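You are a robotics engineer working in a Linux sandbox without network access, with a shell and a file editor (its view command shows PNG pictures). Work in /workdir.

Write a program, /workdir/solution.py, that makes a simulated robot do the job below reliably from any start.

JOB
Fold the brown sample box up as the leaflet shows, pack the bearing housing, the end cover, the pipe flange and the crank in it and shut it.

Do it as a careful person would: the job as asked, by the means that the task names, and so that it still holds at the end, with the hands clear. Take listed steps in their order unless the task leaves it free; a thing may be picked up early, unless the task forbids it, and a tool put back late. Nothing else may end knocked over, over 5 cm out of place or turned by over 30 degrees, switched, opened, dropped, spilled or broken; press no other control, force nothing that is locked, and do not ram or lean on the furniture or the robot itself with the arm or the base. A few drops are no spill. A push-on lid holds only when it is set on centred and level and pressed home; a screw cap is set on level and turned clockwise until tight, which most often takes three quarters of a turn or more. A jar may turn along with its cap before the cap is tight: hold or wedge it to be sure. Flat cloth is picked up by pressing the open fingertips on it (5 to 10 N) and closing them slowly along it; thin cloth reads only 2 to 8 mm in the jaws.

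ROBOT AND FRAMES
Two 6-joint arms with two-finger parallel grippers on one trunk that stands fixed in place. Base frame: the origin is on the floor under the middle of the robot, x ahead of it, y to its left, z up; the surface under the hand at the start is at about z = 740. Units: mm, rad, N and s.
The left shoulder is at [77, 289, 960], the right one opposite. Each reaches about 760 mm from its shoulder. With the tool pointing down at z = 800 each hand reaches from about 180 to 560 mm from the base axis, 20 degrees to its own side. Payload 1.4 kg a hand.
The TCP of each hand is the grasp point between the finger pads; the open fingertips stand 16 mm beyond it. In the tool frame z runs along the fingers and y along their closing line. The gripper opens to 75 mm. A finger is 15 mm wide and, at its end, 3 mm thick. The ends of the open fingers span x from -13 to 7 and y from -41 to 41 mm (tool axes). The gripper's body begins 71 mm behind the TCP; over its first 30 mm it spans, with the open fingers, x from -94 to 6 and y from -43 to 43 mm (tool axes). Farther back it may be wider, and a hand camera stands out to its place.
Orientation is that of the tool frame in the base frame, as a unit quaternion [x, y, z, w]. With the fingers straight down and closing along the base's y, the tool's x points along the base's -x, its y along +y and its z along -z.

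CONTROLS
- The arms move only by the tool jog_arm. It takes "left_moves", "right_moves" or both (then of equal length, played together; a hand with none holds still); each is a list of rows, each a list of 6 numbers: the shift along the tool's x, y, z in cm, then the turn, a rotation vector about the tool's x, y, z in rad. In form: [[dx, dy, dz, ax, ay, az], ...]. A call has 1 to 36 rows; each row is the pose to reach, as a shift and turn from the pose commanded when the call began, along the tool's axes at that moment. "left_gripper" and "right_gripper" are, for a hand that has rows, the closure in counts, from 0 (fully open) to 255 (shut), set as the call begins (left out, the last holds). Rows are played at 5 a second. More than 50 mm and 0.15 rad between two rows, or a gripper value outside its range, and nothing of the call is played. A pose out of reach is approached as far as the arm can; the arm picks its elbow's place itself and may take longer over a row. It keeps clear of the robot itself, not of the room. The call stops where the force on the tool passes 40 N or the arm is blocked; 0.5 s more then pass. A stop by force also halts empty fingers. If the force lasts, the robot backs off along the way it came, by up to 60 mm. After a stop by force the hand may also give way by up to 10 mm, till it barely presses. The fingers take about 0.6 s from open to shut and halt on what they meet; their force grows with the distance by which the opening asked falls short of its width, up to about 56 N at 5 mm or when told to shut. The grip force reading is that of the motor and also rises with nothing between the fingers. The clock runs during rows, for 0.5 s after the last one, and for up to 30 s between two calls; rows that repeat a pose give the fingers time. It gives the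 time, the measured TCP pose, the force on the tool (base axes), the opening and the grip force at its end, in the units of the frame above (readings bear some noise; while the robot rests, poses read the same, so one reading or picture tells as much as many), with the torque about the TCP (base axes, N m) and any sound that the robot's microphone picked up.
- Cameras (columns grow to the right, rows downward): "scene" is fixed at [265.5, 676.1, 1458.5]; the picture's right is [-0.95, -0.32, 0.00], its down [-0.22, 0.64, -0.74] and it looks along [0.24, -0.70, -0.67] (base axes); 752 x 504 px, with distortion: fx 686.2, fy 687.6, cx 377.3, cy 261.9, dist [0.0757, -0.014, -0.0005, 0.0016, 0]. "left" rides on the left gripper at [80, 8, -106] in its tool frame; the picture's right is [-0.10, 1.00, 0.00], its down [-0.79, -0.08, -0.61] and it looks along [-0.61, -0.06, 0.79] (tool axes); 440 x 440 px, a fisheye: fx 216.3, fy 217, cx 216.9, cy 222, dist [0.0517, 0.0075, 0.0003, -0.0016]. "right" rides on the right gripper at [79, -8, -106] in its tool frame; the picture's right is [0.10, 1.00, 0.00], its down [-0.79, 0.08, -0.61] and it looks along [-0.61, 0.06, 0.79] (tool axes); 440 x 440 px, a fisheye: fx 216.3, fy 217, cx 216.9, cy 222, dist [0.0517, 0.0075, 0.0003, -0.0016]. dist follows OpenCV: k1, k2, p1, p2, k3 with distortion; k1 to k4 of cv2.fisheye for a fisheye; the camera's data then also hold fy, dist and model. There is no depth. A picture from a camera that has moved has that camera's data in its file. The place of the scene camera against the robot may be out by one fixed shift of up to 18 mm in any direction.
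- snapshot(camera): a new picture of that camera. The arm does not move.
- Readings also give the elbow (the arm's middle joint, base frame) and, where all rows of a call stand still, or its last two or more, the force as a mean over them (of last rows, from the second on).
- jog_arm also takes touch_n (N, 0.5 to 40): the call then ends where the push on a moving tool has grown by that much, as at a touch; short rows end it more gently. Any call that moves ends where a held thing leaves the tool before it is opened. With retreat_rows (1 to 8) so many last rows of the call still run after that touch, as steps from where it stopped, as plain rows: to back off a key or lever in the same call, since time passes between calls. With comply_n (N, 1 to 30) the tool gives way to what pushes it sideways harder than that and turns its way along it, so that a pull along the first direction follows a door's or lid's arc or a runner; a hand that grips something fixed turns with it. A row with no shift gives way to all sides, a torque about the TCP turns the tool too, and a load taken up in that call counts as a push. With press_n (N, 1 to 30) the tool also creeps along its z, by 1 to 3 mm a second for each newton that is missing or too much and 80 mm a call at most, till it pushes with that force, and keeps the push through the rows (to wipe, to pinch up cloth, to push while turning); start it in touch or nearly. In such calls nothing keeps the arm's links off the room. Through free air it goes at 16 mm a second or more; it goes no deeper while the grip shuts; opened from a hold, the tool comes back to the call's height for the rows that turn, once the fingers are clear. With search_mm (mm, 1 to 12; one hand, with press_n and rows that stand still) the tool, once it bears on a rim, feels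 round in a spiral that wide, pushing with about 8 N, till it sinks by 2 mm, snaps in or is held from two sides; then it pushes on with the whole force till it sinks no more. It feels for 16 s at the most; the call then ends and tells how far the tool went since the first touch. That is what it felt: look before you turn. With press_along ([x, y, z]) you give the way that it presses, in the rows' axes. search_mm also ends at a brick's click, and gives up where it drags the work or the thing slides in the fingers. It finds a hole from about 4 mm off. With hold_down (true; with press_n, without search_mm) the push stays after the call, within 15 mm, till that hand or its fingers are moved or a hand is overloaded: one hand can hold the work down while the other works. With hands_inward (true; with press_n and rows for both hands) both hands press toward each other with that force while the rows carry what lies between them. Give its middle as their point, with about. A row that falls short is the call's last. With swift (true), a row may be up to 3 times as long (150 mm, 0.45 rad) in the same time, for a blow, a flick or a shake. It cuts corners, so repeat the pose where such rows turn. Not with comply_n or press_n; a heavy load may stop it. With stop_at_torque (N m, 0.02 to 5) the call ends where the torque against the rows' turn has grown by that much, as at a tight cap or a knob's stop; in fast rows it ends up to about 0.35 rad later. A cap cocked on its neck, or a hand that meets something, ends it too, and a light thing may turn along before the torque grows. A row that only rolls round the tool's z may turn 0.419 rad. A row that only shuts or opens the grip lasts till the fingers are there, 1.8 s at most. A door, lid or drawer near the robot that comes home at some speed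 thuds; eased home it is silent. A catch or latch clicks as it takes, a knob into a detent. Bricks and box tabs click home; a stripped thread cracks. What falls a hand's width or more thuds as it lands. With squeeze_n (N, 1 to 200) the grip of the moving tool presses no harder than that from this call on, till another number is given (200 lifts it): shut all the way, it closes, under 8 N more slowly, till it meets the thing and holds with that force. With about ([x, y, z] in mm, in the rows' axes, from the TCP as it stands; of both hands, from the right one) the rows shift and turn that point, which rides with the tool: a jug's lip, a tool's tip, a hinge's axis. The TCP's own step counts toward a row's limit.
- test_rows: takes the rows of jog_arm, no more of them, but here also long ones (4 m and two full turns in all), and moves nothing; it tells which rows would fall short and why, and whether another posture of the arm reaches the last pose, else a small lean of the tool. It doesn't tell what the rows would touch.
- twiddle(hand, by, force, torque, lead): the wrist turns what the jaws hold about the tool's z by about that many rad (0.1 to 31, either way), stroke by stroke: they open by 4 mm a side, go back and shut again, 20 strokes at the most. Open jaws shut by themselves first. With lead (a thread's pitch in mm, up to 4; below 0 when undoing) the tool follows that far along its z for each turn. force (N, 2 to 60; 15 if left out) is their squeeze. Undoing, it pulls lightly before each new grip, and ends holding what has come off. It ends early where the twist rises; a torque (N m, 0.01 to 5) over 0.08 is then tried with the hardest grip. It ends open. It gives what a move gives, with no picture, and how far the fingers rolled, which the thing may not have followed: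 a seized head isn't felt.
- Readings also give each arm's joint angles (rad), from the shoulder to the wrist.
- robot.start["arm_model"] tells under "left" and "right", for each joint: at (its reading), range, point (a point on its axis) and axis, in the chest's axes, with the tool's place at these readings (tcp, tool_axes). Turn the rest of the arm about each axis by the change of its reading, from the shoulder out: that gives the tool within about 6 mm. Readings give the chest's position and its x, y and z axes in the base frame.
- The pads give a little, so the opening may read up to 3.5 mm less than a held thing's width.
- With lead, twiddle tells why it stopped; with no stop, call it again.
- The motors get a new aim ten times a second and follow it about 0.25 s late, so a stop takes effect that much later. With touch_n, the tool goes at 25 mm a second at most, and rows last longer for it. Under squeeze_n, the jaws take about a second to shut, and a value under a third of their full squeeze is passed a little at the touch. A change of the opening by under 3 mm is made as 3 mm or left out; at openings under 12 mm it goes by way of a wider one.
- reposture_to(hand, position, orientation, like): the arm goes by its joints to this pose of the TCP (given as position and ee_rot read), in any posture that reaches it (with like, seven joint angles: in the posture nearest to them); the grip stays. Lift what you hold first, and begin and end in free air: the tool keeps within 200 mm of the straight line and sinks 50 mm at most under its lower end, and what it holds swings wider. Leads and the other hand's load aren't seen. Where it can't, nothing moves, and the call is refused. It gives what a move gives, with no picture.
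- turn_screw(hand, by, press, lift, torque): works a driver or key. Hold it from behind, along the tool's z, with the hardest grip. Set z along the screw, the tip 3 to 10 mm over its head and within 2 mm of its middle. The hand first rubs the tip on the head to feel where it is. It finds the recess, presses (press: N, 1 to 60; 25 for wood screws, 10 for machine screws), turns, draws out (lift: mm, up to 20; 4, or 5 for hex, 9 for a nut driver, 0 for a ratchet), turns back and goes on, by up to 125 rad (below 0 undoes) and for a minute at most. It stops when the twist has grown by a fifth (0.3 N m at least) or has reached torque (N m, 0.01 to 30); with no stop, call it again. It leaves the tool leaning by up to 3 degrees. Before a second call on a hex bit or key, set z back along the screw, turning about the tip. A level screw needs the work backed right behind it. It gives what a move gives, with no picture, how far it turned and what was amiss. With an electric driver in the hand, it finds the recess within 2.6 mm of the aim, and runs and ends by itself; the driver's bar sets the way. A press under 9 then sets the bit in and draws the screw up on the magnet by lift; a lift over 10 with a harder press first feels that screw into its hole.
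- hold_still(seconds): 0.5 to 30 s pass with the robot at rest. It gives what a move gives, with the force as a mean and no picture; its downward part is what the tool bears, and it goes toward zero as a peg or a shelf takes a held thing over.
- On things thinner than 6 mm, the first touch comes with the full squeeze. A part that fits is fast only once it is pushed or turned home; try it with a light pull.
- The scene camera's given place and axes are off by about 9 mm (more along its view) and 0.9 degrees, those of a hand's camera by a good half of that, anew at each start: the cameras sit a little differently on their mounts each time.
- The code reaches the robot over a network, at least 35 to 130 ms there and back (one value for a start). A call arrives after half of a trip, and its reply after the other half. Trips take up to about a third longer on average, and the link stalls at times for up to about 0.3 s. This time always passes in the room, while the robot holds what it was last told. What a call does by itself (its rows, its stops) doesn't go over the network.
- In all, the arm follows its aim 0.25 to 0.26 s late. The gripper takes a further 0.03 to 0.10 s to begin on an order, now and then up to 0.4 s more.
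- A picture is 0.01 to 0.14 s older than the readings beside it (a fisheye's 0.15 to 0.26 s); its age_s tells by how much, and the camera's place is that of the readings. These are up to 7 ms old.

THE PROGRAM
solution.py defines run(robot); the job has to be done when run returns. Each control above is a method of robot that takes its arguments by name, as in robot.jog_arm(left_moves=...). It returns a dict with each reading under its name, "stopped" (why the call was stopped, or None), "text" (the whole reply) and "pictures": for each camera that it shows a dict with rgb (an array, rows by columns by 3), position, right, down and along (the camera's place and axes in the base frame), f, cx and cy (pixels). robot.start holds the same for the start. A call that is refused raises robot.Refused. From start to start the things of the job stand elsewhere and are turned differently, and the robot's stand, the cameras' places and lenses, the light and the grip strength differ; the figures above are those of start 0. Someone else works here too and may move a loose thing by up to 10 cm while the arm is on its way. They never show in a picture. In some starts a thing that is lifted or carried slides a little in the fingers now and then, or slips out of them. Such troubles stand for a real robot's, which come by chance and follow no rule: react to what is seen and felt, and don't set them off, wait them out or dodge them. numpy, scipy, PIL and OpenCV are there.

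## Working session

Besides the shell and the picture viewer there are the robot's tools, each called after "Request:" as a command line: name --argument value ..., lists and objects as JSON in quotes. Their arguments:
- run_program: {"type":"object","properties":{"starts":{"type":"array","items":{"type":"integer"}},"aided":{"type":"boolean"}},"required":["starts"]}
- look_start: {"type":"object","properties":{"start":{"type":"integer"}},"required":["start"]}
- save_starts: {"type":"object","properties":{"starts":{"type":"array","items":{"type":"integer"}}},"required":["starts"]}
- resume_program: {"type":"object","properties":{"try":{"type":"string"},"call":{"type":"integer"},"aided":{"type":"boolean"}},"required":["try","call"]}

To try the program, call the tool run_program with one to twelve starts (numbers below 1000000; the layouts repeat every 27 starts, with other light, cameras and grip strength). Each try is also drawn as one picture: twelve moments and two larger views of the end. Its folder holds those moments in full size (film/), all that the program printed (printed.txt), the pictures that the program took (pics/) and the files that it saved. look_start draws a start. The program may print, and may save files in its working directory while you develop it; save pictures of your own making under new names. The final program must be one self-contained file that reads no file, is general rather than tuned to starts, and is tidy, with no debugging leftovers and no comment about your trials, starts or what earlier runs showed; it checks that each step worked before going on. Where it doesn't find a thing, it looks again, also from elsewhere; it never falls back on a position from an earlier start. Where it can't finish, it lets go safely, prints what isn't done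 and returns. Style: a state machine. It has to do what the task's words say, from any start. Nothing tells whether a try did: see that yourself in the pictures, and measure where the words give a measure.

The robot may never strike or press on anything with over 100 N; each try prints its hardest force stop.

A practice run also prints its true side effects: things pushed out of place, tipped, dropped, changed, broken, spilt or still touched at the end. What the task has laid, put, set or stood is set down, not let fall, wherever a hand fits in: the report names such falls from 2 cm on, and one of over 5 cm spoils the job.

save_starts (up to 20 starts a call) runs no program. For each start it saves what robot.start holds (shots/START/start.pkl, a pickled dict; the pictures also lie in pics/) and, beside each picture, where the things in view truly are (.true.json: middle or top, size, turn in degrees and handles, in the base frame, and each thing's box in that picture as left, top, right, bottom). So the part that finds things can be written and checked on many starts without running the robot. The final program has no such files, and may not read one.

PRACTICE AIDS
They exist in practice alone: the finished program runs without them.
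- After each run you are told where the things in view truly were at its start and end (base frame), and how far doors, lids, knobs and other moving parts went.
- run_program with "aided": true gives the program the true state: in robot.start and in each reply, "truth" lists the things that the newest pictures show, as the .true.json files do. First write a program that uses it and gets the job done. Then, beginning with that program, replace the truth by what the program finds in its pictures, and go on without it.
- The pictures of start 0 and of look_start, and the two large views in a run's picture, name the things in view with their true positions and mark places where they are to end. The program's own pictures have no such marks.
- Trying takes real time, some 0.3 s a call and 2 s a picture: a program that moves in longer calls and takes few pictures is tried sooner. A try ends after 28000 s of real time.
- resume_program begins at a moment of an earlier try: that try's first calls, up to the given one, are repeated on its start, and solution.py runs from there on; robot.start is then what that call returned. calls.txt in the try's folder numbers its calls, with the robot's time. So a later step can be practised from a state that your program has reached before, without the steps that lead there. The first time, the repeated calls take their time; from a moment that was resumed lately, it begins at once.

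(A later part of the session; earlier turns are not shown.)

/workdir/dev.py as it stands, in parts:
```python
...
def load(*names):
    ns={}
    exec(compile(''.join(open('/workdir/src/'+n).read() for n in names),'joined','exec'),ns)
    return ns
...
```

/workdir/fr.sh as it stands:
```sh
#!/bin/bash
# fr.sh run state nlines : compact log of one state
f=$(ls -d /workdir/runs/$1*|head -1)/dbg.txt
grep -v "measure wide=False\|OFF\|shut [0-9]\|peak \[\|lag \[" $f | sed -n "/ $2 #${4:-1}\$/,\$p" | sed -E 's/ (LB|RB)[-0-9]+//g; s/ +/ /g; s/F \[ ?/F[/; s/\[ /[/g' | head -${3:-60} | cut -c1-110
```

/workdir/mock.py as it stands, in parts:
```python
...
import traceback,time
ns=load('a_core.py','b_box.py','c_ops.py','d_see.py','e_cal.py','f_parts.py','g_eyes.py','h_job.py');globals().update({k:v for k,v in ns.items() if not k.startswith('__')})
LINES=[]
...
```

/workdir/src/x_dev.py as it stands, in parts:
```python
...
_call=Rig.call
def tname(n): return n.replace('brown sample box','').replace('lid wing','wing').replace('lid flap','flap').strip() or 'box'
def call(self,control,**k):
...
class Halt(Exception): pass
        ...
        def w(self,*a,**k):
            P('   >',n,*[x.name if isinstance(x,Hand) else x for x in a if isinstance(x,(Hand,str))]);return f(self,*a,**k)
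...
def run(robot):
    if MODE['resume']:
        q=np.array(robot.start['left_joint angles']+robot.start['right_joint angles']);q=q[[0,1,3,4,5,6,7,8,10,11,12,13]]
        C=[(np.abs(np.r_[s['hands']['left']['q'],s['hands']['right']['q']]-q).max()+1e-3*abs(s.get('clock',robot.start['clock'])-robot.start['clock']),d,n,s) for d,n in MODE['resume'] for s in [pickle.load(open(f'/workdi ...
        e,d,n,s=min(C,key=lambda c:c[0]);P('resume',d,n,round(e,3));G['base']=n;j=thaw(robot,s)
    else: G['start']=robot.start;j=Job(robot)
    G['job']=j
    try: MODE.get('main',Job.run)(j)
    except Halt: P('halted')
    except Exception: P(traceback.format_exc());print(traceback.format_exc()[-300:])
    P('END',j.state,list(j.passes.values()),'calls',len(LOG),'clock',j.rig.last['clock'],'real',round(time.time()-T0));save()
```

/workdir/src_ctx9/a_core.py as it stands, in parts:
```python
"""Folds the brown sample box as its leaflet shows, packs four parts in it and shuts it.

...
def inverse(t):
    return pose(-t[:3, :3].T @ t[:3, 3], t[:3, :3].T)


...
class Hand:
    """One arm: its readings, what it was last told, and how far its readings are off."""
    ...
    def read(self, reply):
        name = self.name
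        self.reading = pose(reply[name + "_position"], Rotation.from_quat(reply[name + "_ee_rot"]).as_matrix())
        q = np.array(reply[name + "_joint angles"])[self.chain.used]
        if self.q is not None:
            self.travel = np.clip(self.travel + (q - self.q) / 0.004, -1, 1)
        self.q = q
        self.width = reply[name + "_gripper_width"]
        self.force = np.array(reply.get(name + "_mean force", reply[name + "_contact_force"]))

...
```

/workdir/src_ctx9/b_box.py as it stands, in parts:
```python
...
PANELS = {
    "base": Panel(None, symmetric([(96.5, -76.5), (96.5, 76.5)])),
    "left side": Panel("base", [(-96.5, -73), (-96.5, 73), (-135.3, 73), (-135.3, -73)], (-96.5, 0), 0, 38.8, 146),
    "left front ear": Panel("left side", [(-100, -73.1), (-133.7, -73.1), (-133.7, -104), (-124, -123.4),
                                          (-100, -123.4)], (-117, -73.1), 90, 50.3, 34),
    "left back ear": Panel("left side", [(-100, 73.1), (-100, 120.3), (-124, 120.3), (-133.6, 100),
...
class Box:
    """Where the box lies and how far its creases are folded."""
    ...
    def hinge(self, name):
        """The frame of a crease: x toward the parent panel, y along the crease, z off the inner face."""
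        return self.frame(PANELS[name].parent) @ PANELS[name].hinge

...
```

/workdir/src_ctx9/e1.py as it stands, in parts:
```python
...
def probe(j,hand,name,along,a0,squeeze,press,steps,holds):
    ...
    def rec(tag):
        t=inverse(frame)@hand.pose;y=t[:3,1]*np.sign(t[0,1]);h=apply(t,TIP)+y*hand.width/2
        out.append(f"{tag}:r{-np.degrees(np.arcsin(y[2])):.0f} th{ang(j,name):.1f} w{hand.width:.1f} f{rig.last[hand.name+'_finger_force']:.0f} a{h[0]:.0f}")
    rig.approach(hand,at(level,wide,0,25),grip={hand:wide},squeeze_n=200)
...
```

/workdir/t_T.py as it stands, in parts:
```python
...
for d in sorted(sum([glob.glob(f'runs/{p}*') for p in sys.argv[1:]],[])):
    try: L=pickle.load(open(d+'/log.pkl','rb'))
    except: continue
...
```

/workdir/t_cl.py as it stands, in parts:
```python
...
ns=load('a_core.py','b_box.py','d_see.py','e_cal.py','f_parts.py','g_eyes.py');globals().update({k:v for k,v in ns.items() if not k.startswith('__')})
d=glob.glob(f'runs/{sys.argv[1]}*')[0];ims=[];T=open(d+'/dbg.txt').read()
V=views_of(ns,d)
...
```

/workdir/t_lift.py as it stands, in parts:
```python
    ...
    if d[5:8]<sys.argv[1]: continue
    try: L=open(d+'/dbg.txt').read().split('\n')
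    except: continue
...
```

```bash
cd /workdir; cat > t_tilt.py <<'E'
from dev import *
import re
ns=load('a_core.py','b_box.py');globals().update({k:v for k,v in ns.items() if not k.startswith('__')})
def tname(n): return n.replace('brown sample box','').replace('lid wing','wing').replace('lid flap','flap').strip() or 'box'
out=[]
for d in sorted(glob.glob(f'runs/{sys.argv[1]}*')):
    L=pickle.load(open(d+'/log.pkl','rb'));S=pickle.load(open(d+'/states.pkl','rb'));txt=open(d+'/dbg.txt').read()
    for m in re.finditer(r'> lift (\w+) ([a-z ]+)\n((?:.* touched.*\n)+) +(\d+) . pinched.*\n +(\d+) . rolled.* w ([\d.]+)',txt):
        hn,name,n=m[1],m[2],int(m[4]);s=S[min([k for k in S if k>n] or [max(S)])]
        def ang(c): return next((t['now'] for t in L[c-1]['r'].get('truth',[]) if tname(t['name'])==name),np.nan)
        if not ang(n)<2.5: continue
        h=Hand(hn,s['start']);h.__dict__.update(s['hands'][hn]);frame=Box(*s['box']).hinge(name)
        def tilt(c):
            h.q=L[c-1]['q'][hn];t=inverse(frame)@h.pose;y=t[:3,1]*np.sign(t[0,1])
            return -np.degrees(np.arcsin(y[2])),np.degrees(np.arcsin(t[2,0])),np.sign(t[0,1])
        a,b,c=tilt(n-2),tilt(n),tilt(n+1)
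        ff=lambda c:L[c-1]['r'][hn+'_finger_force'];w=lambda c:L[c-1]['r'][hn+'_gripper_width']
        out.append((name,f"{d[14:]} {hn[0]} way{b[2]:+.0f} tilt {a[0]:.1f} {b[0]:.1f} {c[0]:.1f} lat {b[1]:.1f} ex {w(n)-PANELS[name].width:.1f} f {ff(n):.0f} {ff(n+1):.0f} {ff(n+2):.0f} ang {ang(n+1):.1f} {ang(n+2):.0f} w {w(n+2):.0f} {m[6]}"))
for k,v in sorted(out,key=lambda o:o[0]): print(k[:7],v)
E
python3 t_tilt.py 069 | grep -v "^left wi 28"
```

```text
flap 28 l way-1 tilt -3.1 -3.0 1.8 lat -0.1 ex 2.7 f 16 15 0 ang 6.0 13 w 20 8.7
flap 29 l way-1 tilt -3.5 -3.4 1.1 lat 0.3 ex 1.1 f 10 8 15 ang 5.2 38 w 27 26.7
flap 31 l way-1 tilt -3.4 -3.3 1.6 lat 0.1 ex 2.1 f 8 14 15 ang 6.5 37 w 28 27.2
flap 33 l way-1 tilt -3.4 -3.2 1.2 lat -0.2 ex -1.1 f 15 14 0 ang 5.8 4 w 11 8.8
flap 37 l way-1 tilt -3.3 -3.3 1.1 lat 0.0 ex 1.0 f 11 10 0 ang 5.2 2 w 12 9.2
flap 37 l way-1 tilt -3.5 -3.5 0.8 lat -0.4 ex -1.9 f 14 14 14 ang 6.4 38 w 28 27.5
flap 38 l way-1 tilt -3.5 -3.5 1.4 lat 0.1 ex -0.2 f 9 8 0 ang 5.6 3 w 15 9.2
flap 40 l way-1 tilt -3.3 -3.3 0.8 lat -0.1 ex -0.7 f 16 15 17 ang 4.5 37 w 27 27.4
flap 42 l way-1 tilt -3.2 -2.9 1.2 lat -0.4 ex 0.3 f 11 10 15 ang 5.1 37 w 27 27.3
flap 43 l way-1 tilt -3.4 -3.2 1.0 lat 0.1 ex 1.9 f 9 8 0 ang 5.0 5 w 10 9.7
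flap 51 l way-1 tilt -3.6 -3.3 1.2 lat 0.5 ex 0.0 f 10 10 0 ang 5.6 4 w 16 9.6
inner w 28 r way+1 tilt -3.1 -3.0 1.3 lat -0.0 ex 1.1 f 10 9 18 ang 4.5 30 w 33 33.3
inner w 29 r way+1 tilt -3.3 -3.2 0.9 lat 0.3 ex -0.2 f 14 13 15 ang 4.6 30 w 34 33.6
inner w 31 r way+1 tilt -3.4 -3.3 1.1 lat 0.1 ex -2.7 f 13 13 14 ang 4.7 30 w 34 33.7
inner w 33 r way+1 tilt -3.2 -3.4 1.0 lat -0.1 ex -1.2 f 7 14 14 ang 5.0 31 w 34 33.6
inner w 37 r way+1 tilt -2.9 -2.9 1.3 lat -0.3 ex 0.5 f 14 14 15 ang 4.7 29 w 33 33.4
inner w 38 r way+1 tilt -3.3 -3.2 0.9 lat 0.0 ex 0.8 f 8 8 16 ang 4.3 29 w 34 33.5
inner w 40 r way+1 tilt -3.3 -3.3 1.1 lat 0.2 ex -1.4 f 11 11 16 ang 4.9 32 w 34 33.6
inner w 42 r way+1 tilt -2.8 -2.5 2.0 lat -0.2 ex -1.4 f 15 14 15 ang 5.7 31 w 34 33.6
inner w 43 r way+1 tilt -2.8 -2.7 1.5 lat -0.3 ex 0.3 f 8 8 14 ang 4.6 29 w 34 33.6
inner w 51 r way+1 tilt -3.1 -3.0 1.2 lat -0.1 ex 2.3 f 10 8 6 ang 4.0 29 w 34 33.6
left si 28 r way+1 tilt -3.4 -3.1 1.8 lat -0.2 ex -0.7 f 12 12 12 ang 5.7 38 w 36 35.6
left si 29 l way-1 tilt -3.0 -2.9 1.5 lat 0.0 ex 1.5 f 11 10 15 ang 4.9 36 w 35 35.0
left si 31 l way-1 tilt -3.2 -3.3 1.1 lat 0.2 ex 2.0 f 11 10 13 ang 4.7 36 w 35 35.0
left si 33 r way+1 tilt -3.1 -3.3 1.1 lat -0.5 ex 0.7 f 10 9 0 ang 4.7 5 w 9 8.6
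left si 37 l way-1 tilt -3.2 -3.1 1.5 lat 0.0 ex 1.0 f 8 14 0 ang 5.0 8 w 24 9.7
left si 38 r way+1 tilt -3.6 -3.5 1.1 lat -0.1 ex -1.3 f 12 10 15 ang 4.8 36 w 35 35.4
left si 40 r way+1 tilt -3.0 -2.9 1.1 lat 0.1 ex -0.2 f 11 10 16 ang 4.1 36 w 35 35.4
left si 42 r way+1 tilt -3.1 -3.2 1.3 lat -0.2 ex 2.5 f 15 13 0 ang 5.0 11 w 19 9.4
left si 43 l way-1 tilt -3.2 -3.1 1.0 lat 0.0 ex 0.7 f 8 7 16 ang 4.3 36 w 35 34.8
left si 51 l way-1 tilt -3.2 -2.9 2.1 lat 0.2 ex -2.6 f 10 9 0 ang 5.2 0 w 17 8.5
left si 51 l way-1 tilt -3.4 -3.3 1.2 lat 0.1 ex -1.8 f 10 9 0 ang 4.6 4 w 24 9.6
left wi 29 r way+1 tilt -3.5 -3.7 1.1 lat -0.2 ex -0.5 f 9 8 14 ang 5.7 38 w 27 27.4
left wi 31 r way+1 tilt -3.6 -3.4 1.4 lat 0.4 ex 2.5 f 14 13 0 ang 6.2 6 w 18 9.2
left wi 33 r way+1 tilt -3.4 -3.7 1.3 lat 0.1 ex -0.3 f 15 13 0 ang 6.6 4 w 9 8.8
left wi 37 r way+1 tilt -3.7 -3.5 1.1 lat 0.1 ex 0.5 f 11 11 0 ang 5.8 4 w 14 9.0
left wi 42 r way+1 tilt -3.6 -3.4 1.4 lat 0.1 ex -1.1 f 10 8 16 ang 6.8 39 w 27 27.3
left wi 43 r way+1 tilt -3.8 -3.7 1.5 lat -0.3 ex 0.3 f 12 10 0 ang 7.0 8 w 14 9.1
left wi 51 r way+1 tilt -3.6 -3.3 1.4 lat -0.1 ex 1.7 f 14 13 0 ang 6.4 0 w 11 9.1
left wi 51 r way+1 tilt -3.6 -3.6 0.8 lat 0.2 ex -1.7 f 10 9 0 ang 4.8 0 w 10 9.6
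left wi 51 r way+1 tilt -3.1 -3.6 1.1 lat -0.4 ex -0.1 f 14 14 0 ang 5.2 0 w 12 9.5
left wi 51 r way+1 tilt -3.2 -3.3 1.4 lat -0.1 ex 1.0 f 10 9 0 ang 5.2 0 w 13 9.0
left wi 51 r way+1 tilt -3.5 -3.3 1.6 lat -0.1 ex 1.2 f 8 7 0 ang 6.0 0 w 11 9.4
left wi 51 r way+1 tilt -3.6 -3.4 1.2 lat -0.2 ex 0.8 f 9 8 0 ang 5.4 0 w 9 9.0
left wi 51 r way+1 tilt -3.3 -3.1 1.2 lat -0.1 ex 0.8 f 15 13 0 ang 5.5 1 w 13 9.1
left wi 51 r way+1 tilt -3.5 -3.5 1.2 lat 0.1 ex -0.2 f 14 13 0 ang 6.0 4 w 12 8.6
right s 28 l way-1 tilt -2.9 -2.7 1.3 lat 0.2 ex 0.4 f 16 16 17 ang 5.2 37 w 35 34.7
right s 29 r way+1 tilt -3.5 -3.6 1.0 lat -0.2 ex -0.6 f 14 13 15 ang 5.3 38 w 35 34.7
right s 31 r way+1 tilt -3.3 -3.2 1.4 lat -0.0 ex 0.3 f 9 9 15 ang 5.7 38 w 35 34.7
right s 33 l way-1 tilt -3.0 -3.1 0.9 lat 0.2 ex 1.4 f 14 14 15 ang 5.7 38 w 35 35.4
right s 37 r way+1 tilt -3.1 -3.3 1.3 lat -0.0 ex -2.7 f 10 10 15 ang 5.6 37 w 35 34.5
right s 38 l way-1 tilt -3.0 -3.0 1.2 lat -0.1 ex 1.2 f 8 7 15 ang 5.6 38 w 35 35.4
right s 40 l way-1 tilt -2.8 -2.6 0.8 lat -0.0 ex 1.8 f 12 12 16 ang 4.4 36 w 35 34.6
right s 42 l way-1 tilt -2.8 -2.8 0.9 lat 0.1 ex 0.7 f 11 10 15 ang 4.5 37 w 35 35.3
right s 43 r way+1 tilt -3.3 -3.0 1.2 lat -0.1 ex -1.6 f 13 13 16 ang 6.0 39 w 34 34.4
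right s 51 r way+1 tilt -3.4 -3.3 1.4 lat -0.0 ex 1.9 f 10 10 0 ang 6.2 7 w 11 9.2
right w 28 l way-1 tilt -3.5 -3.3 1.3 lat -0.1 ex -2.9 f 11 11 15 ang 5.9 37 w 27 27.4
right w 29 l way-1 tilt -3.3 -3.2 1.6 lat 0.2 ex 2.5 f 10 9 0 ang 5.9 12 w 15 8.5
right w 31 l way-1 tilt -3.5 -3.2 1.0 lat 0.2 ex -0.9 f 10 9 15 ang 5.5 38 w 28 27.5
right w 33 l way-1 tilt -3.6 -3.6 0.8 lat -0.2 ex 2.6 f 14 13 0 ang 5.4 0 w 11 9.3
right w 33 l way-1 tilt -3.2 -3.2 1.2 lat -0.2 ex 2.6 f 14 13 0 ang 5.4 0 w 11 9.4
right w 33 l way-1 tilt -3.5 -3.4 1.7 lat -0.3 ex 1.8 f 14 14 0 ang 6.2 1 w 10 8.6
right w 33 l way-1 tilt -3.4 -3.3 1.4 lat -0.2 ex 1.0 f 14 14 0 ang 6.8 3 w 13 9.0
right w 37 l way-1 tilt -3.3 -3.2 1.1 lat 0.0 ex -0.8 f 8 14 0 ang 5.0 2 w 12 9.5
right w 38 l way-1 tilt -3.3 -3.2 1.6 lat 0.1 ex 0.4 f 15 14 0 ang 5.3 4 w 12 9.5
right w 40 l way-1 tilt -3.0 -3.1 0.7 lat 0.4 ex 1.8 f 10 8 16 ang 4.9 36 w 27 27.0
right w 42 l way-1 tilt -3.3 -3.3 0.9 lat -0.4 ex 1.3 f 10 9 16 ang 4.9 38 w 27 27.3
right w 43 l way-1 tilt -3.7 -3.7 1.3 lat -0.1 ex 0.5 f 9 9 0 ang 5.3 5 w 15 8.7
right w 51 l way-1 tilt -3.8 -3.8 0.7 lat 0.2 ex 1.9 f 14 13 0 ang 5.4 0 w 11 9.5
right w 51 l way-1 tilt -3.9 -3.9 1.2 lat 0.4 ex 1.1 f 10 9 0 ang 5.9 1 w 10 9.6
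right w 51 l way-1 tilt -3.7 -3.7 1.3 lat 0.1 ex -1.2 f 11 10 0 ang 5.9 4 w 9 9.4
```

```bash
cd /workdir; grep -h "^[0-9]* t=.*\(wings\|back\)\|> lift.*wing" runs/069_start51/dbg.txt | tr '\n' ' ' | sed 's/   > lift//g; s/t=[0-9]* //g'; echo; ./fr.sh 069_start51 back 24; for s in 29 33 37 42 43 31; do echo $s; ./fr.sh 069_start$s back 14 | grep "true\|pulled\|gripped"; done
```

```text
499 wings #1 505 wings #2 515 wings #3  left right wing 529 wings #4  left right wing 543 wings #5  left right wing 557 wings #6  left right wing 571 wings #7  left right wing 585 wings #8 602 wings #9  right left wing 616 wings #10  right left wing 633 wings #11  right left wing 647 wings #12  right left wing 661 wings #13  right left wing 675 wings #14  right left wing 689 wings #15  right left wing 703 wings #16  right left wing 720 wings #17  right left wing 734 wings #18  right left wing 748 wings #19 764 wings #20 768 back #1 780 back #2 794 back #3 810 back #4 824 back #5 848 back #6 864 back #7 874 back #8 
768 t=1263 back #1
 > raise_lid left right wing
 774 l gripped [94. 224.8 13.2] F[0.4 0.1 -0.6] w 2.8
 776 l pulled [104.2 76.6 128.4] F[-0.4 -2.5 2.8] w 2.8
 777 l lowered [100. 168.6 97.8] F[-0.5 2.1 2.6] w 2.8
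780 t=1294 back #2
 seen (540,-15,83.9) LS90 RS88 LF90 RF90 F89 T80 I99 B17 L22 LW56 RW51 FL104
 true (538,-14,84.5) LS88 RS88 LF90 RF90 F89 T82 I97 B9 L31 LW57 RW53 FL99
 > raise_lid left right wing
 790 l gripped [94.6 209.2 58.8] F[-0.1 0.1 -1. ] w 2.8
 TROUBLE back the left hand can't reach [504. 85. 892.]
794 t=1320 back #3
 seen (538,-17,83.2) LS90 RS88 LF90 RF90 F89 T80 I99 B13 L24 LW56 RW51 FL104
 true (538,-14,83.5) LS88 RS88 LF90 RF90 F89 T82 I97 B10 L28 LW57 RW53 FL99
 > raise_lid left right wing
 804 l gripped [94.6 214.3 48.8] F[-0.2 -0. -1.3] w 2.8
 806 l pulled [99. 85.8 139.3] F[1.2 -4.4 -1.2] w 2.8
 807 l lowered [102.7 165.1 102.1] F[-1.8 1.7 0.6] w 2.8
810 t=1356 back #4
 seen (543,-16,79.9) LS88 RS87 LF90 RF90 F89 T80 I99 B20 L23 LW56 RW51 FL104
 true (542,-14,80.9) LS88 RS88 LF90 RF90 F89 T82 I97 B16 L29 LW57 RW53 FL94
 > raise_lid left right wing
 820 l gripped [94.1 209.8 65. ] F[0.2 -0.3 -0.2] w 2.8
 TROUBLE back the left hand can't reach [506. 88. 894.]
29
 544 l gripped [97.2 227. 13.7] F[-0.6 0. -1.3] w 2.7
 546 l pulled [100.1 72.7 136.3] F[0.4 -1.9 0.4] w 3.5
 true (538,-19,85.5) LS89 RS92 LF90 RF90 F89 T80 I99 B36 LW54 RW53 FL102
 true (414,-2,90.0) LS91 RS92 LF90 RF90 F89 T80 I99 B35 LW54 RW53 FL102
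 part crank far [480. -390.] close (array([487.2, -390. ]), 45) true ([495.0, -385.0, 751.0], 42.0)
33
 697 l gripped [97.8 223.9 11.5] F[-0.8 -0.1 -0.9] w 2.7
 699 l pulled [101. 72.3 137.7] F[0.4 -2.4 -0.4] w 3.8
 true (536,-11,85.6) LS91 RS88 LF90 RF90 F89 T79 I99 B36 LW56 RW56 FL102
 true (415,-0,89.7) LS91 RS88 LF90 RF90 F89 T79 I99 B36 LW56 RW56 FL102
 part end cover far [433.5 364.8] close (array([433.2, 365.5]), 30) true ([437.0, 361.0, 751.0], 125.0)
37
 674 l gripped [97. 226. 12.5] F[-0.3 0.2 -1.3] w 2.6
 676 l pulled [99.9 69.6 141.5] F[0.5 -1.5 -1.2] w 3.5
 true (536,-11,84.0) LS90 RS90 LF90 RF90 F89 T81 I98 B35 LW56 RW51 FL102
 true (418,-1,89.6) LS91 RS90 LF90 RF90 F89 T81 I98 B35 LW56 RW51 FL102
 part pipe flange far [380. -390.] close (array([379.8, -391.5]), 90) true ([400.0, -388.0, 752.0], 91.0)
42
 575 l gripped [96.3 224.5 11.9] F[0. 0.2 -0.4] w 2.8
 577 l pulled [100.1 69.6 136.1] F[0.1 -2.6 0. ] w 3.8
 true (538,-12,84.4) LS90 RS90 LF90 RF90 F89 T80 I99 B36 LW56 RW54 FL103
 true (419,-1,89.5) LS91 RS90 LF90 RF90 F89 T80 I99 B36 LW56 RW54 FL103
 part pipe flange far [380. -390.] close (array([379.2, -386.2]), 150) true ([384.0, -379.0, 752.0], 143.0)
43
 596 l gripped [95.9 225.5 12.6] F[-0. 0.1 -0.8] w 2.7
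 598 l pulled [101.4 75.2 135.6] F[0.5 -2.2 0.5] w 3.4
 true (543,-12,82.6) LS91 RS88 LF90 RF90 F89 T79 I100 B29 L11 LW57 RW52 FL100
 true (417,-1,89.1) LS91 RS88 LF90 RF90 F89 T79 I100 B29 L11 LW57 RW52 FL100
 part pipe flange far [386.8 -355.8] close (array([386., -360.]), 15) true ([391.0, -357.0, 752.0], 22.0)
31
 616 l gripped [95.6 224.6 13.6] F[-0.2 0.1 -1.5] w 2.7
 618 l pulled [103.1 79.4 127. ] F[-0.4 -3. 3.1] w 2.7
 true (540,-14,83.6) LS88 RS92 LF90 RF90 F89 T82 I97 B6 L33 LW54 RW53 FL101
 632 l gripped [96.2 213.1 47.8] F[0.2 0.5 -0.1] w 2.7
 634 l pulled [110.3 49. 133.1] F[-1.1 0.8 1.7] w 2.7
```

```bash
cd /workdir; ls; wc -l src/*.py; cat all.sh; cat sm.sh; cat fr.sh; cat d.sh
```

```text
__pycache__
all.sh
cam0.py
d.sh
dev.py
ed.py
fit0.py
fr.sh
geo0.py
geo1.py
kin0.py
kin1.py
kin2.py
last.sh
lg.py
mk.sh
mock.py
mockall.sh
mont.py
pics
runs
shots
sm.sh
solution.py
src
src_ctx8
src_ctx9
st0.py
st1.py
st2.py
start0
stiff.py
t_T.py
t_body.py
t_cl.py
t_cover.py
t_crop.py
t_ear.py
t_ear2.py
t_ear3.py
t_flat.py
t_inbox.py
t_lift.py
t_meas.py
t_parts.py
t_parts2.py
t_pick.py
t_reach.py
t_show.py
t_show2.py
t_tilt.py
t_x.py
tr.py
v
   392 src/a_core.py
   101 src/b_box.py
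   453 src/c_ops.py
   283 src/d_see.py
     1 src/e0.py
    36 src/e1.py
    45 src/e2.py
    42 src/e_cal.py
    99 src/f_parts.py
   135 src/g_eyes.py
   370 src/h_job.py
    21 src/x_cal.py
   133 src/x_dev.py
    64 src/x_lib.py
  2175 total
#!/bin/bash
# usage: all.sh 'python lines'
cd /workdir; echo "$1" > src/e0.py; ./mk.sh a_core.py b_box.py c_ops.py d_see.py e_cal.py f_parts.py g_eyes.py h_job.py x_dev.py e0.py
#!/bin/bash
# compact summary of all starts of a run
for d in /workdir/runs/$1*; do echo "== $(basename $d) $(grep -h '^   cal' $d/dbg.txt|tail -1|cut -c1-16) $(grep -h '^END' $d/dbg.txt)"; grep -h "TROUBLE\|STOP\|REFUSED\|Error\|OFF" $d/dbg.txt | grep -v "OFF {} \[[0-5]\.. " | cut -c1-${2:-110} | uniq -c | head -${3:-9}; grep -h "true" $d/dbg.txt | tail -1|cut -c1-120; done
#!/bin/bash
# fr.sh run state nlines : compact log of one state
f=$(ls -d /workdir/runs/$1*|head -1)/dbg.txt
grep -v "measure wide=False\|OFF\|shut [0-9]\|peak \[\|lag \[" $f | sed -n "/ $2 #${4:-1}\$/,\$p" | sed -E 's/ (LB|RB)[-0-9]+//g; s/ +/ /g; s/F \[ ?/F[/; s/\[ /[/g' | head -${3:-60} | cut -c1-110
#!/bin/bash
# d.sh run_start from-pattern nlines
f=$(ls -d /workdir/runs/$1*|head -1)/dbg.txt
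grep -v "measure wide=False" $f | sed -n "/$2/,\$p" | head -${3:-60} | cut -c1-${4:-150}
```

```bash
cd /workdir; cat src/a_core.py src/b_box.py
```

```text
"""Folds the brown sample box as its leaflet shows, packs four parts in it and shuts it.

Lengths are in mm; angles are in degrees unless they belong to a joint. Poses are 4x4 matrices.
"""
import itertools
import re

import cv2
import numpy as np
from scipy import ndimage, optimize
from scipy.spatial.transform import Rotation

SIDES = ("left", "right")
STIFFNESS = np.array([80.0, 80, 80, 10, 10, 10])    # N m/rad, from the shoulder to the wrist
FRICTION = np.array([0.5, 0.8, 0.8, 0.1, 0.1, 0.1])  # N m
TIP = np.array([0.0, 0, 16])                        # the end of the shut fingers, in the tool's frame
WRIST = np.array([-44.0, 0, -167])                  # where the last two joints' axes meet
BODY = np.array([(x, y, -86.0) for x in (-94, 6) for y in (-43, 43)])    # the corners of the gripper's body
CAMERA = np.array([80.0, 0, -106])
TRUNK_X, TRUNK_Z = 184.0, 915.0                     # the hands keep beyond or above the beam that the arms stand on
SPAN = 75.0                                         # the widest opening
TABLE = 740.0


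class Trouble(Exception):
    """A step did not work out."""


class Stopped(Trouble):
    """The robot ended a move by itself."""


# ---------------------------------------------------------------- geometry

def vec(*values):
    return np.array(values, float)


def unit(v):
    v = np.asarray(v, float)
    return v / np.linalg.norm(v, axis=-1, keepdims=True)


def sind(a):
    return np.sin(np.radians(a))


def cosd(a):
    return np.cos(np.radians(a))


def wrap(a, period=360.0):
    return (a + period / 2) % period - period / 2


def exp_rot(v):
    return cv2.Rodrigues(np.asarray(v, float))[0]


def log_rot(r):
    w = vec(r[2, 1] - r[1, 2], r[0, 2] - r[2, 0], r[1, 0] - r[0, 1]) / 2
    s, c = np.linalg.norm(w), (np.trace(r) - 1) / 2
    if c < -0.99:
        return Rotation.from_matrix(r).as_rotvec()
    return w * (np.arctan2(s, c) / s if s > 1e-9 else 1.0)


def turn(axis, degrees):
    return exp_rot(unit(axis) * np.radians(degrees))


def rot_x(a):
    return turn((1, 0, 0), a)


def rot_y(a):
    return turn((0, 1, 0), a)


def rot_z(a):
    return turn((0, 0, 1), a)


def pose(position=(0, 0, 0), rotation=None):
    t = np.eye(4)
    t[:3, 3] = position
    if rotation is not None:
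        t[:3, :3] = rotation
    return t


def nudge(x):
    """The pose of a shift (mm) and a rotation vector (degrees)."""
    return pose(x[:3], exp_rot(np.radians(x[3:6])))


def inverse(t):
    return pose(-t[:3, :3].T @ t[:3, 3], t[:3, :3].T)


def apply(t, points):
    return np.asarray(points, float) @ t[:3, :3].T + t[:3, 3]


def shifted(t, shift):
    return pose(t[:3, 3] + shift, t[:3, :3])


def orthonormal(r):
    u, _, v = np.linalg.svd(r)
    return u @ v


def blend(a, b, s):
    r = a[:3, :3] @ exp_rot(s * log_rot(a[:3, :3].T @ b[:3, :3]))
    return pose(a[:3, 3] + s * (b[:3, 3] - a[:3, 3]), r)


def gap(a, b):
    """Distance (mm) and angle (degrees) between two poses."""
    return (np.linalg.norm(a[:3, 3] - b[:3, 3]),
            np.degrees(np.linalg.norm(log_rot(a[:3, :3].T @ b[:3, :3]))))


def heading(v):
    return np.degrees(np.arctan2(v[1], v[0]))


def pointing_down(facing):
    """Tool axes with the fingers down and the camera's side toward the given heading."""
    return rot_z(facing) @ np.diag([1.0, -1.0, -1.0])


def clearance(a, b):
    """The room between the bodies of two grippers, seen from above."""
    first, second = apply(a, BODY)[:, :2], apply(b, BODY)[:, :2]
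    axes = unit([t[:2, i] * sign for t in (a, b) for i in (0, 1) for sign in (1, -1)]).T
    return ((first @ axes).min(axis=0) - (second @ axes).max(axis=0)).max()


# ---------------------------------------------------------------- arms

class Chain:
    """The nominal kinematics of one arm."""

    def __init__(self, model, chest):
        used = [i for i, axis in enumerate(model["axis"]) if np.any(axis)]
        self.used = used
        self.at = np.array(model["at"])[used]
        self.low, self.high = np.array(model["range"])[used].T
        self.axes = unit(np.array(model["axis"])[used])
        self.points = np.array(model["point"])[used] + chest
        self.tool = pose(np.add(model["tcp"], chest), orthonormal(np.transpose(model["tool_axes"])))
        self.shoulder = self.points[0]

    def frames(self, q):
        """The tool's pose with each joint's axis and a point on it."""
        r, t = np.eye(3), np.zeros(3)
        axes, points = np.empty((6, 3)), np.empty((6, 3))
        for i in range(6):
            axes[i], points[i] = r @ self.axes[i], r @ self.points[i] + t
            r = r @ exp_rot(self.axes[i] * (q[i] - self.at[i]))
            t = points[i] - r @ self.points[i]
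        return pose(t, r) @ self.tool, axes, points

    def forward(self, q):
        return self.frames(q)[0]

    def jacobian(self, q):
        tool, axes, points = self.frames(q)
        return tool, np.vstack([np.cross(axes, tool[:3, 3] - points).T, axes.T])

    def guess(self, target):
        """Rough joint angles for a pose with the fingers more or less down."""
        def bearings(tool):
            wrist = apply(tool, WRIST) - self.shoulder
            return heading(wrist), wrap(heading(tool[:3, 0]) - heading(-wrist))
        q = self.at.copy()
        q[1:5] = 0.7, 1.4, 1.0, np.pi / 2
        swing, roll = np.radians(np.subtract(bearings(target), bearings(self.tool)))
        q[0] += swing * np.sign(self.axes[0, 2])
        q[5] += roll * np.sign(self.axes[5, 2])
        return q

    def solve(self, target, seed):
        """Joint angles for a pose, near the seed and regardless of limits; None if too far."""
        q = np.array(seed, float)
        for _ in range(40):
            tool, jac = self.jacobian(q)
            error = np.r_[target[:3, 3] - tool[:3, 3], 200 * log_rot(target[:3, :3] @ tool[:3, :3].T)]
            if np.abs(error).max() < 0.02:
                return q
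            jac[3:] *= 200
            step = np.linalg.solve(jac.T @ jac + 4 * np.eye(6), jac.T @ error)
            q += step * min(1.0, 0.5 / np.abs(step).max())
        return None

    def margin(self, q):
        return -1.0 if q is None else float(np.minimum(q - self.low, self.high - q).min())


class Hand:
    """One arm: its readings, what it was last told, and how far its readings are off."""

    def __init__(self, name, start):
        self.name = name
        self.sign = 1 if name == "left" else -1
        self.chain = Chain(start["arm_model"][name], np.array(start["chest position"]))
        self.offsets = np.zeros(6)
        self.shift = np.zeros(3)
        self.mount = np.eye(4)
        self.backlash = np.zeros(6)
        self.closure = 0
        self.load = None
        self.q = None
        self.travel = np.zeros(6)
        self.read(start)
        self.sent, self.sent_q = self.reading.copy(), self.q.copy()

    def read(self, reply):
        name = self.name
        self.reading = pose(reply[name + "_position"], Rotation.from_quat(reply[name + "_ee_rot"]).as_matrix())
        q = np.array(reply[name + "_joint angles"])[self.chain.used]
        if self.q is not None:
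            self.travel = np.clip(self.travel + (q - self.q) / 0.004, -1, 1)
        self.q = q
        self.width = reply[name + "_gripper_width"]
        self.force = np.array(reply.get(name + "_mean force", reply[name + "_contact_force"]))

    def true_pose(self, q):
        return shifted(self.chain.forward(q + self.offsets), self.shift)

    @property
    def pose(self):
        """Where the tool is."""
        return self.true_pose(self.q)

    @property
    def aim(self):
        """Where the tool would be if nothing held it back."""
        return self.true_pose(self.sent_q)

    def joints_for(self, target, seed=None):
        seed = self.chain.guess(target) if seed is None else seed + self.offsets
        q = self.chain.solve(shifted(target, -self.shift), seed)
        return None if q is None else q - self.offsets

    def ease(self, targets):
        """How far (rad) the joints stay from their limits at all of these poses; less if the trunk is close."""
        least = np.inf
        for target in targets:
            q = self.joints_for(target)
            if q is None:
                return -1.0
            x, _, z = apply(self.chain.forward(q), [*BODY, CAMERA]).T
            room = np.maximum(x - TRUNK_X + (0, 0, 0, 0, 15), z - TRUNK_Z - (15, 15, 15, 15, 0)).min()
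            least = min(least, self.chain.margin(q), room / 50)
        return least

    def above(self, target, height):
        """Joint angles for the fingertips over a pose, as near to a height above the table as the arm gets."""
        for rise in [*np.arange(TABLE + height - apply(target, TIP)[2], 0, -10), 0]:
            q = self.joints_for(shifted(target, (0, 0, rise)))
            if self.chain.margin(q) > 0.02:
                return q
        return None

    def stance(self, x, y, height, facing=180.0, about_x=0.0, about_y=0.0):
        """A pose by its fingertips' place and its camera's heading; the right hand mirrors the left."""
        r = rot_x(self.sign * about_x) @ rot_y(about_y) @ pointing_down(self.sign * facing)
        return pose(vec(x, self.sign * y, TABLE + height) - r @ TIP, r)

    def lever(self, q, point):
        """Joint torques (N m) for each newton that a point of the tool exerts."""
        tool, axes, points = self.chain.frames(q + self.offsets)
        return np.cross(axes, apply(tool, point) - points) / 1000

    def pressing(self, target, force, point=TIP):
        """The aim that makes the soft joints exert a force while the tool is at the target."""
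        q = self.joints_for(target)
        if q is None:
            raise Trouble(f"the {self.name} hand can't reach {target[:3, 3].round()}")
        return self.true_pose(q + self.lever(q, point) @ force / STIFFNESS)

    def push(self, point=TIP):
        """The force that a point of the tool exerts, told by how far the joints give."""
        torque = STIFFNESS * (self.sent_q - self.q)
        return np.linalg.lstsq(self.lever(self.q, point) / FRICTION[:, None], torque / FRICTION, rcond=None)[0]


class Rig:
    """Moves the hands through true poses."""

    def __init__(self, robot):
        self.robot = robot
        self.hands = {name: Hand(name, robot.start) for name in SIDES}
        self.left, self.right = self.hands["left"], self.hands["right"]
        self.headroom = 100.0
        self.adrift = False

    def call(self, control, **arguments):
        """Uses a control and takes its readings. A stop makes the robot drop both hands' aims."""
        reply = getattr(self.robot, control)(**arguments)
        for hand in self.hands.values() if "clock" in reply else ():
            hand.read(reply)
        if reply.get("stopped"):
            self.drop_aims(self.hands.values())
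            raise Stopped(reply["stopped"])
        return reply

    def drop_aims(self, hands):
        for hand in hands:
            hand.sent, hand.sent_q = hand.reading.copy(), hand.q.copy()
        self.adrift = True

    def other(self, hand):
        return self.right if hand is self.left else self.left

    def anchor(self):
        """Gives each hand an absolute aim in free air, from which the relative moves can be reckoned again."""
        for hand in self.hands.values():
            target = hand.chain.forward(hand.sent_q)
            self.call("reposture_to", hand=hand.name, position=target[:3, 3].tolist(),
                      orientation=Rotation.from_matrix(target[:3, :3]).as_quat().tolist())
            hand.sent = target
        self.adrift = False

    def approach(self, hand, target, clear_of=None, **options):
        """Takes a hand to its work while the other one makes room for it, or for a later pose of it."""
        other, targets = self.other(hand), {hand: target}
        room = float(np.clip(other.sign * (target if clear_of is None else clear_of)[1, 3] + 340, 200, 450))
        if other.sign * other.aim[1, 3] < room - 10:
            targets[other] = other.stance(310, room, 160)
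        self.travel(targets, **options)

    def travel(self, targets, height=None, **options):
        """Takes hands to their targets by way of a height above the table, swinging the joints."""
        paths, height = {}, height or self.headroom
        for hand, target in targets.items():
            first, last = hand.above(hand.aim, height), hand.above(target, height)
            if last is None:
                raise Trouble(f"the {hand.name} hand can't get to {target[:3, 3].round()}")
            paths[hand] = hand.sent_q if first is None else first, last
        count = max(int(np.abs(last - first).max() / 0.13) + 2 for first, last in paths.values())
        for hand, (first, last) in paths.items():
            raised = (hand.above(hand.true_pose(q), height) for q in np.linspace(first, last, count))
            paths[hand] = [hand.true_pose(q) for q in raised if q is not None] + [targets[hand]]
        self.move(paths, step=45, turn_step=8.3, **options)

    def move(self, paths, step=30.0, turn_step=7.0, rest=0, grip=None, **options):
        """Plays the hands' lists of poses together; step is the longest way of one row."""
        paths = {h: [h.aim] + ([p] if isinstance(p, np.ndarray) else list(p)) for h, p in paths.items()}
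        count = max(map(len, paths.values()))
        paths = {h: p + p[-1:] * (count - len(p)) for h, p in paths.items()}
        rows = {h: [h.sent_q] for h in paths}
        for i in range(1, count):
            spans = np.array([gap(p[i - 1], p[i]) for p in paths.values()]) / (step, turn_step)
            parts = int(np.ceil(spans.max() - 1e-2))
            for hand, path in paths.items():
                for k in range(1, parts + 1):
                    target = blend(path[i - 1], path[i], k / parts)
                    q = hand.joints_for(target, rows[hand][-1])
                    if hand.chain.margin(q) < 0.005:
                        raise Trouble(f"the {hand.name} hand can't reach {target[:3, 3].round()}")
                    rows[hand].append(q)
        rows = {h: (r[1:] or r) + r[-1:] * rest for h, r in rows.items()}
        for hand, opening in (grip or {}).items():
            hand.closure = int(np.clip(round(255 * (1 - opening / SPAN)), 0, 255))
        for first in range(0, max(map(len, rows.values())), 36):
            self.play({h: r[first:first + 36] for h, r in rows.items()}, options)

    def play(self, rows, options):
        """One call's worth of rows. Where card merely leaves the fingers, the hands take up their ways again."""
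        arguments = dict(options)
        for hand, joints in rows.items():
            steps = [inverse(hand.sent) @ hand.chain.forward(q) for q in joints]
            arguments[hand.name + "_moves"] = [np.r_[s[:3, 3] / 10, log_rot(s[:3, :3])].tolist() for s in steps]
            arguments[hand.name + "_gripper"] = hand.closure
        ways = {hand: [hand.sent_q] for hand in self.hands.values()} | rows
        try:
            reply = self.call("jog_arm", **arguments)
        except Stopped as stop:
            if "left the tool" not in str(stop) or any(hand.load for hand in rows):
                raise
            row = int(re.search(r"row (\d+)|$", str(stop))[1] or 1)
            return self.move({h: [h.true_pose(q) for q in way[row - 1:] or way] for h, way in ways.items()}, 20, **options)
        short = next((reply[key] for key in reply if "out of reach" in key), None)
        if short:
            self.drop_aims(rows)
            raise Trouble(short)
        for hand, joints in rows.items():
            hand.sent, hand.sent_q = hand.chain.forward(joints[-1]), joints[-1]


# ---------------------------------------------------------------- the box

CARD = 2.8


class Panel:
    """A piece of the flat blank (x to the box's right, y toward its lid) and the crease it turns about."""

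    def __init__(self, parent, outline, crease=(0, 0), inward=0, width=0.0, length=0.0):
        self.parent, self.width, self.length = parent, width, length
        self.outline = np.array(outline, float)
        self.hinge = pose((*crease, CARD / 2), rot_z(inward))

    def mirrored(self):
        return Panel(self.parent.replace("left", "right"), self.outline[::-1] * (-1, 1),
                     self.hinge[:2, 3] * (-1, 1), 180 - heading(self.hinge[:, 0]), self.width, self.length)


def symmetric(half):
    return half + [(-x, y) for x, y in half[::-1]]


PANELS = {
    "base": Panel(None, symmetric([(96.5, -76.5), (96.5, 76.5)])),
    "left side": Panel("base", [(-96.5, -73), (-96.5, 73), (-135.3, 73), (-135.3, -73)], (-96.5, 0), 0, 38.8, 146),
    "left front ear": Panel("left side", [(-100, -73.1), (-133.7, -73.1), (-133.7, -104), (-124, -123.4),
                                          (-100, -123.4)], (-117, -73.1), 90, 50.3, 34),
    "left back ear": Panel("left side", [(-100, 73.1), (-100, 120.3), (-124, 120.3), (-133.6, 100),
                                         (-133.6, 73.1)], (-117, 73.1), -90, 47.2, 34),
    "front wall": Panel("base", symmetric([(97.7, -115.6), (97.7, -76.5)]), (0, -76.5), 90, 39.1, 195),
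    "wall top": Panel("front wall", symmetric([(93.5, -122.5), (93.5, -115.6)]), (0, -115.6), 90, 6.9, 187),
    "inner wall": Panel("wall top", symmetric([(36, -159.2), (36, -162.2), (70.5, -162.2), (70.5, -159.2),
                                               (90.7, -159.2), (90.7, -122.5)]), (0, -122.5), 90, 36.7, 181),
    "back wall": Panel("base", symmetric([(97, 76.5), (97, 115.6)]), (0, 76.5), -90, 39.1, 194),
    "lid": Panel("back wall", symmetric([(92.5, 115.6), (92.5, 258.8)]), (0, 115.6), -90, 143.2, 185),
    "left wing": Panel("lid", [(-92.1, 121.5), (-92.1, 252.5), (-123.3, 240.5), (-123.3, 157), (-115, 141),
                               (-107, 130), (-100, 124)], (-92.1, 197), 0, 31.2, 131),
    "flap": Panel("lid", symmetric([(87, 258.8), (76, 291.7)]), (0, 258.8), -90, 32.9, 174),
}
PANELS.update({name.replace("left", "right"): panel.mirrored() for name, panel in PANELS.items() if "left" in name})


def lineage(name):
    """A panel and those that it hangs on."""
    return [name] + lineage(PANELS[name].parent) if name else []


def crease_moment(angle):
    """What a new crease resists with when it is bent that far, in N mm for each mm of its length."""
    return np.interp(angle, (0, 21, 90, 180), (0, 0.55, 1.0, 1.25))


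def springback(peak):
    """Where a crease comes to rest after it was bent that far."""
    return np.interp(peak, (21, 88, 180), (0, 50, 107))


class Box:
    """Where the box lies and how far its creases are folded."""

    def __init__(self, place, angles=None):
        self.place = place
        self.angles = dict.fromkeys(PANELS, 0.0) | (angles or {})

    def bent(self, angles):
        return Box(self.place, self.angles | angles)

    def hinge(self, name):
        """The frame of a crease: x toward the parent panel, y along the crease, z off the inner face."""
        return self.frame(PANELS[name].parent) @ PANELS[name].hinge

    def leaf(self, name):
        """The crease's frame as it turns with its panel, which lies along -x."""
        return self.hinge(name) @ pose(rotation=rot_y(self.angles[name]))

    def frame(self, name):
        """Carries points of the flat blank to where this panel has them now."""
        return self.place if name == "base" else self.leaf(name) @ inverse(PANELS[name].hinge)

    def point(self, x, y, z=0.0):
        return apply(self.place, (x, y, z))

    def corners(self, name):
        return apply(self.frame(name), np.insert(PANELS[name].outline, 2, CARD, axis=1))

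    def extent(self):
        """The greatest x, y and z of any of its corners."""
        return np.vstack([self.corners(name) for name in PANELS]).max(axis=0)

    def edge_height(self, name):
        """How far a panel's free edge has risen."""
        return apply(self.leaf(name), (-PANELS[name].width, 0, 0))[2] - TABLE - CARD / 2

    def glide(self, target, pivot, limit):
        """Places along a slide to the target that turns about a pivot and keeps the box short of x = limit."""
        middle = pose((*pivot, 0))
        places = [blend(self.place @ middle, target @ middle, s) @ inverse(middle) for s in np.linspace(0, 1, 13)]
        excess = [max(Box(place, self.angles).extent()[0] - limit, 0) for place in places]
        return [self.place] + [shifted(place, (-e, 0, 0)) for place, e in zip(places[1:], excess[1:])]
```

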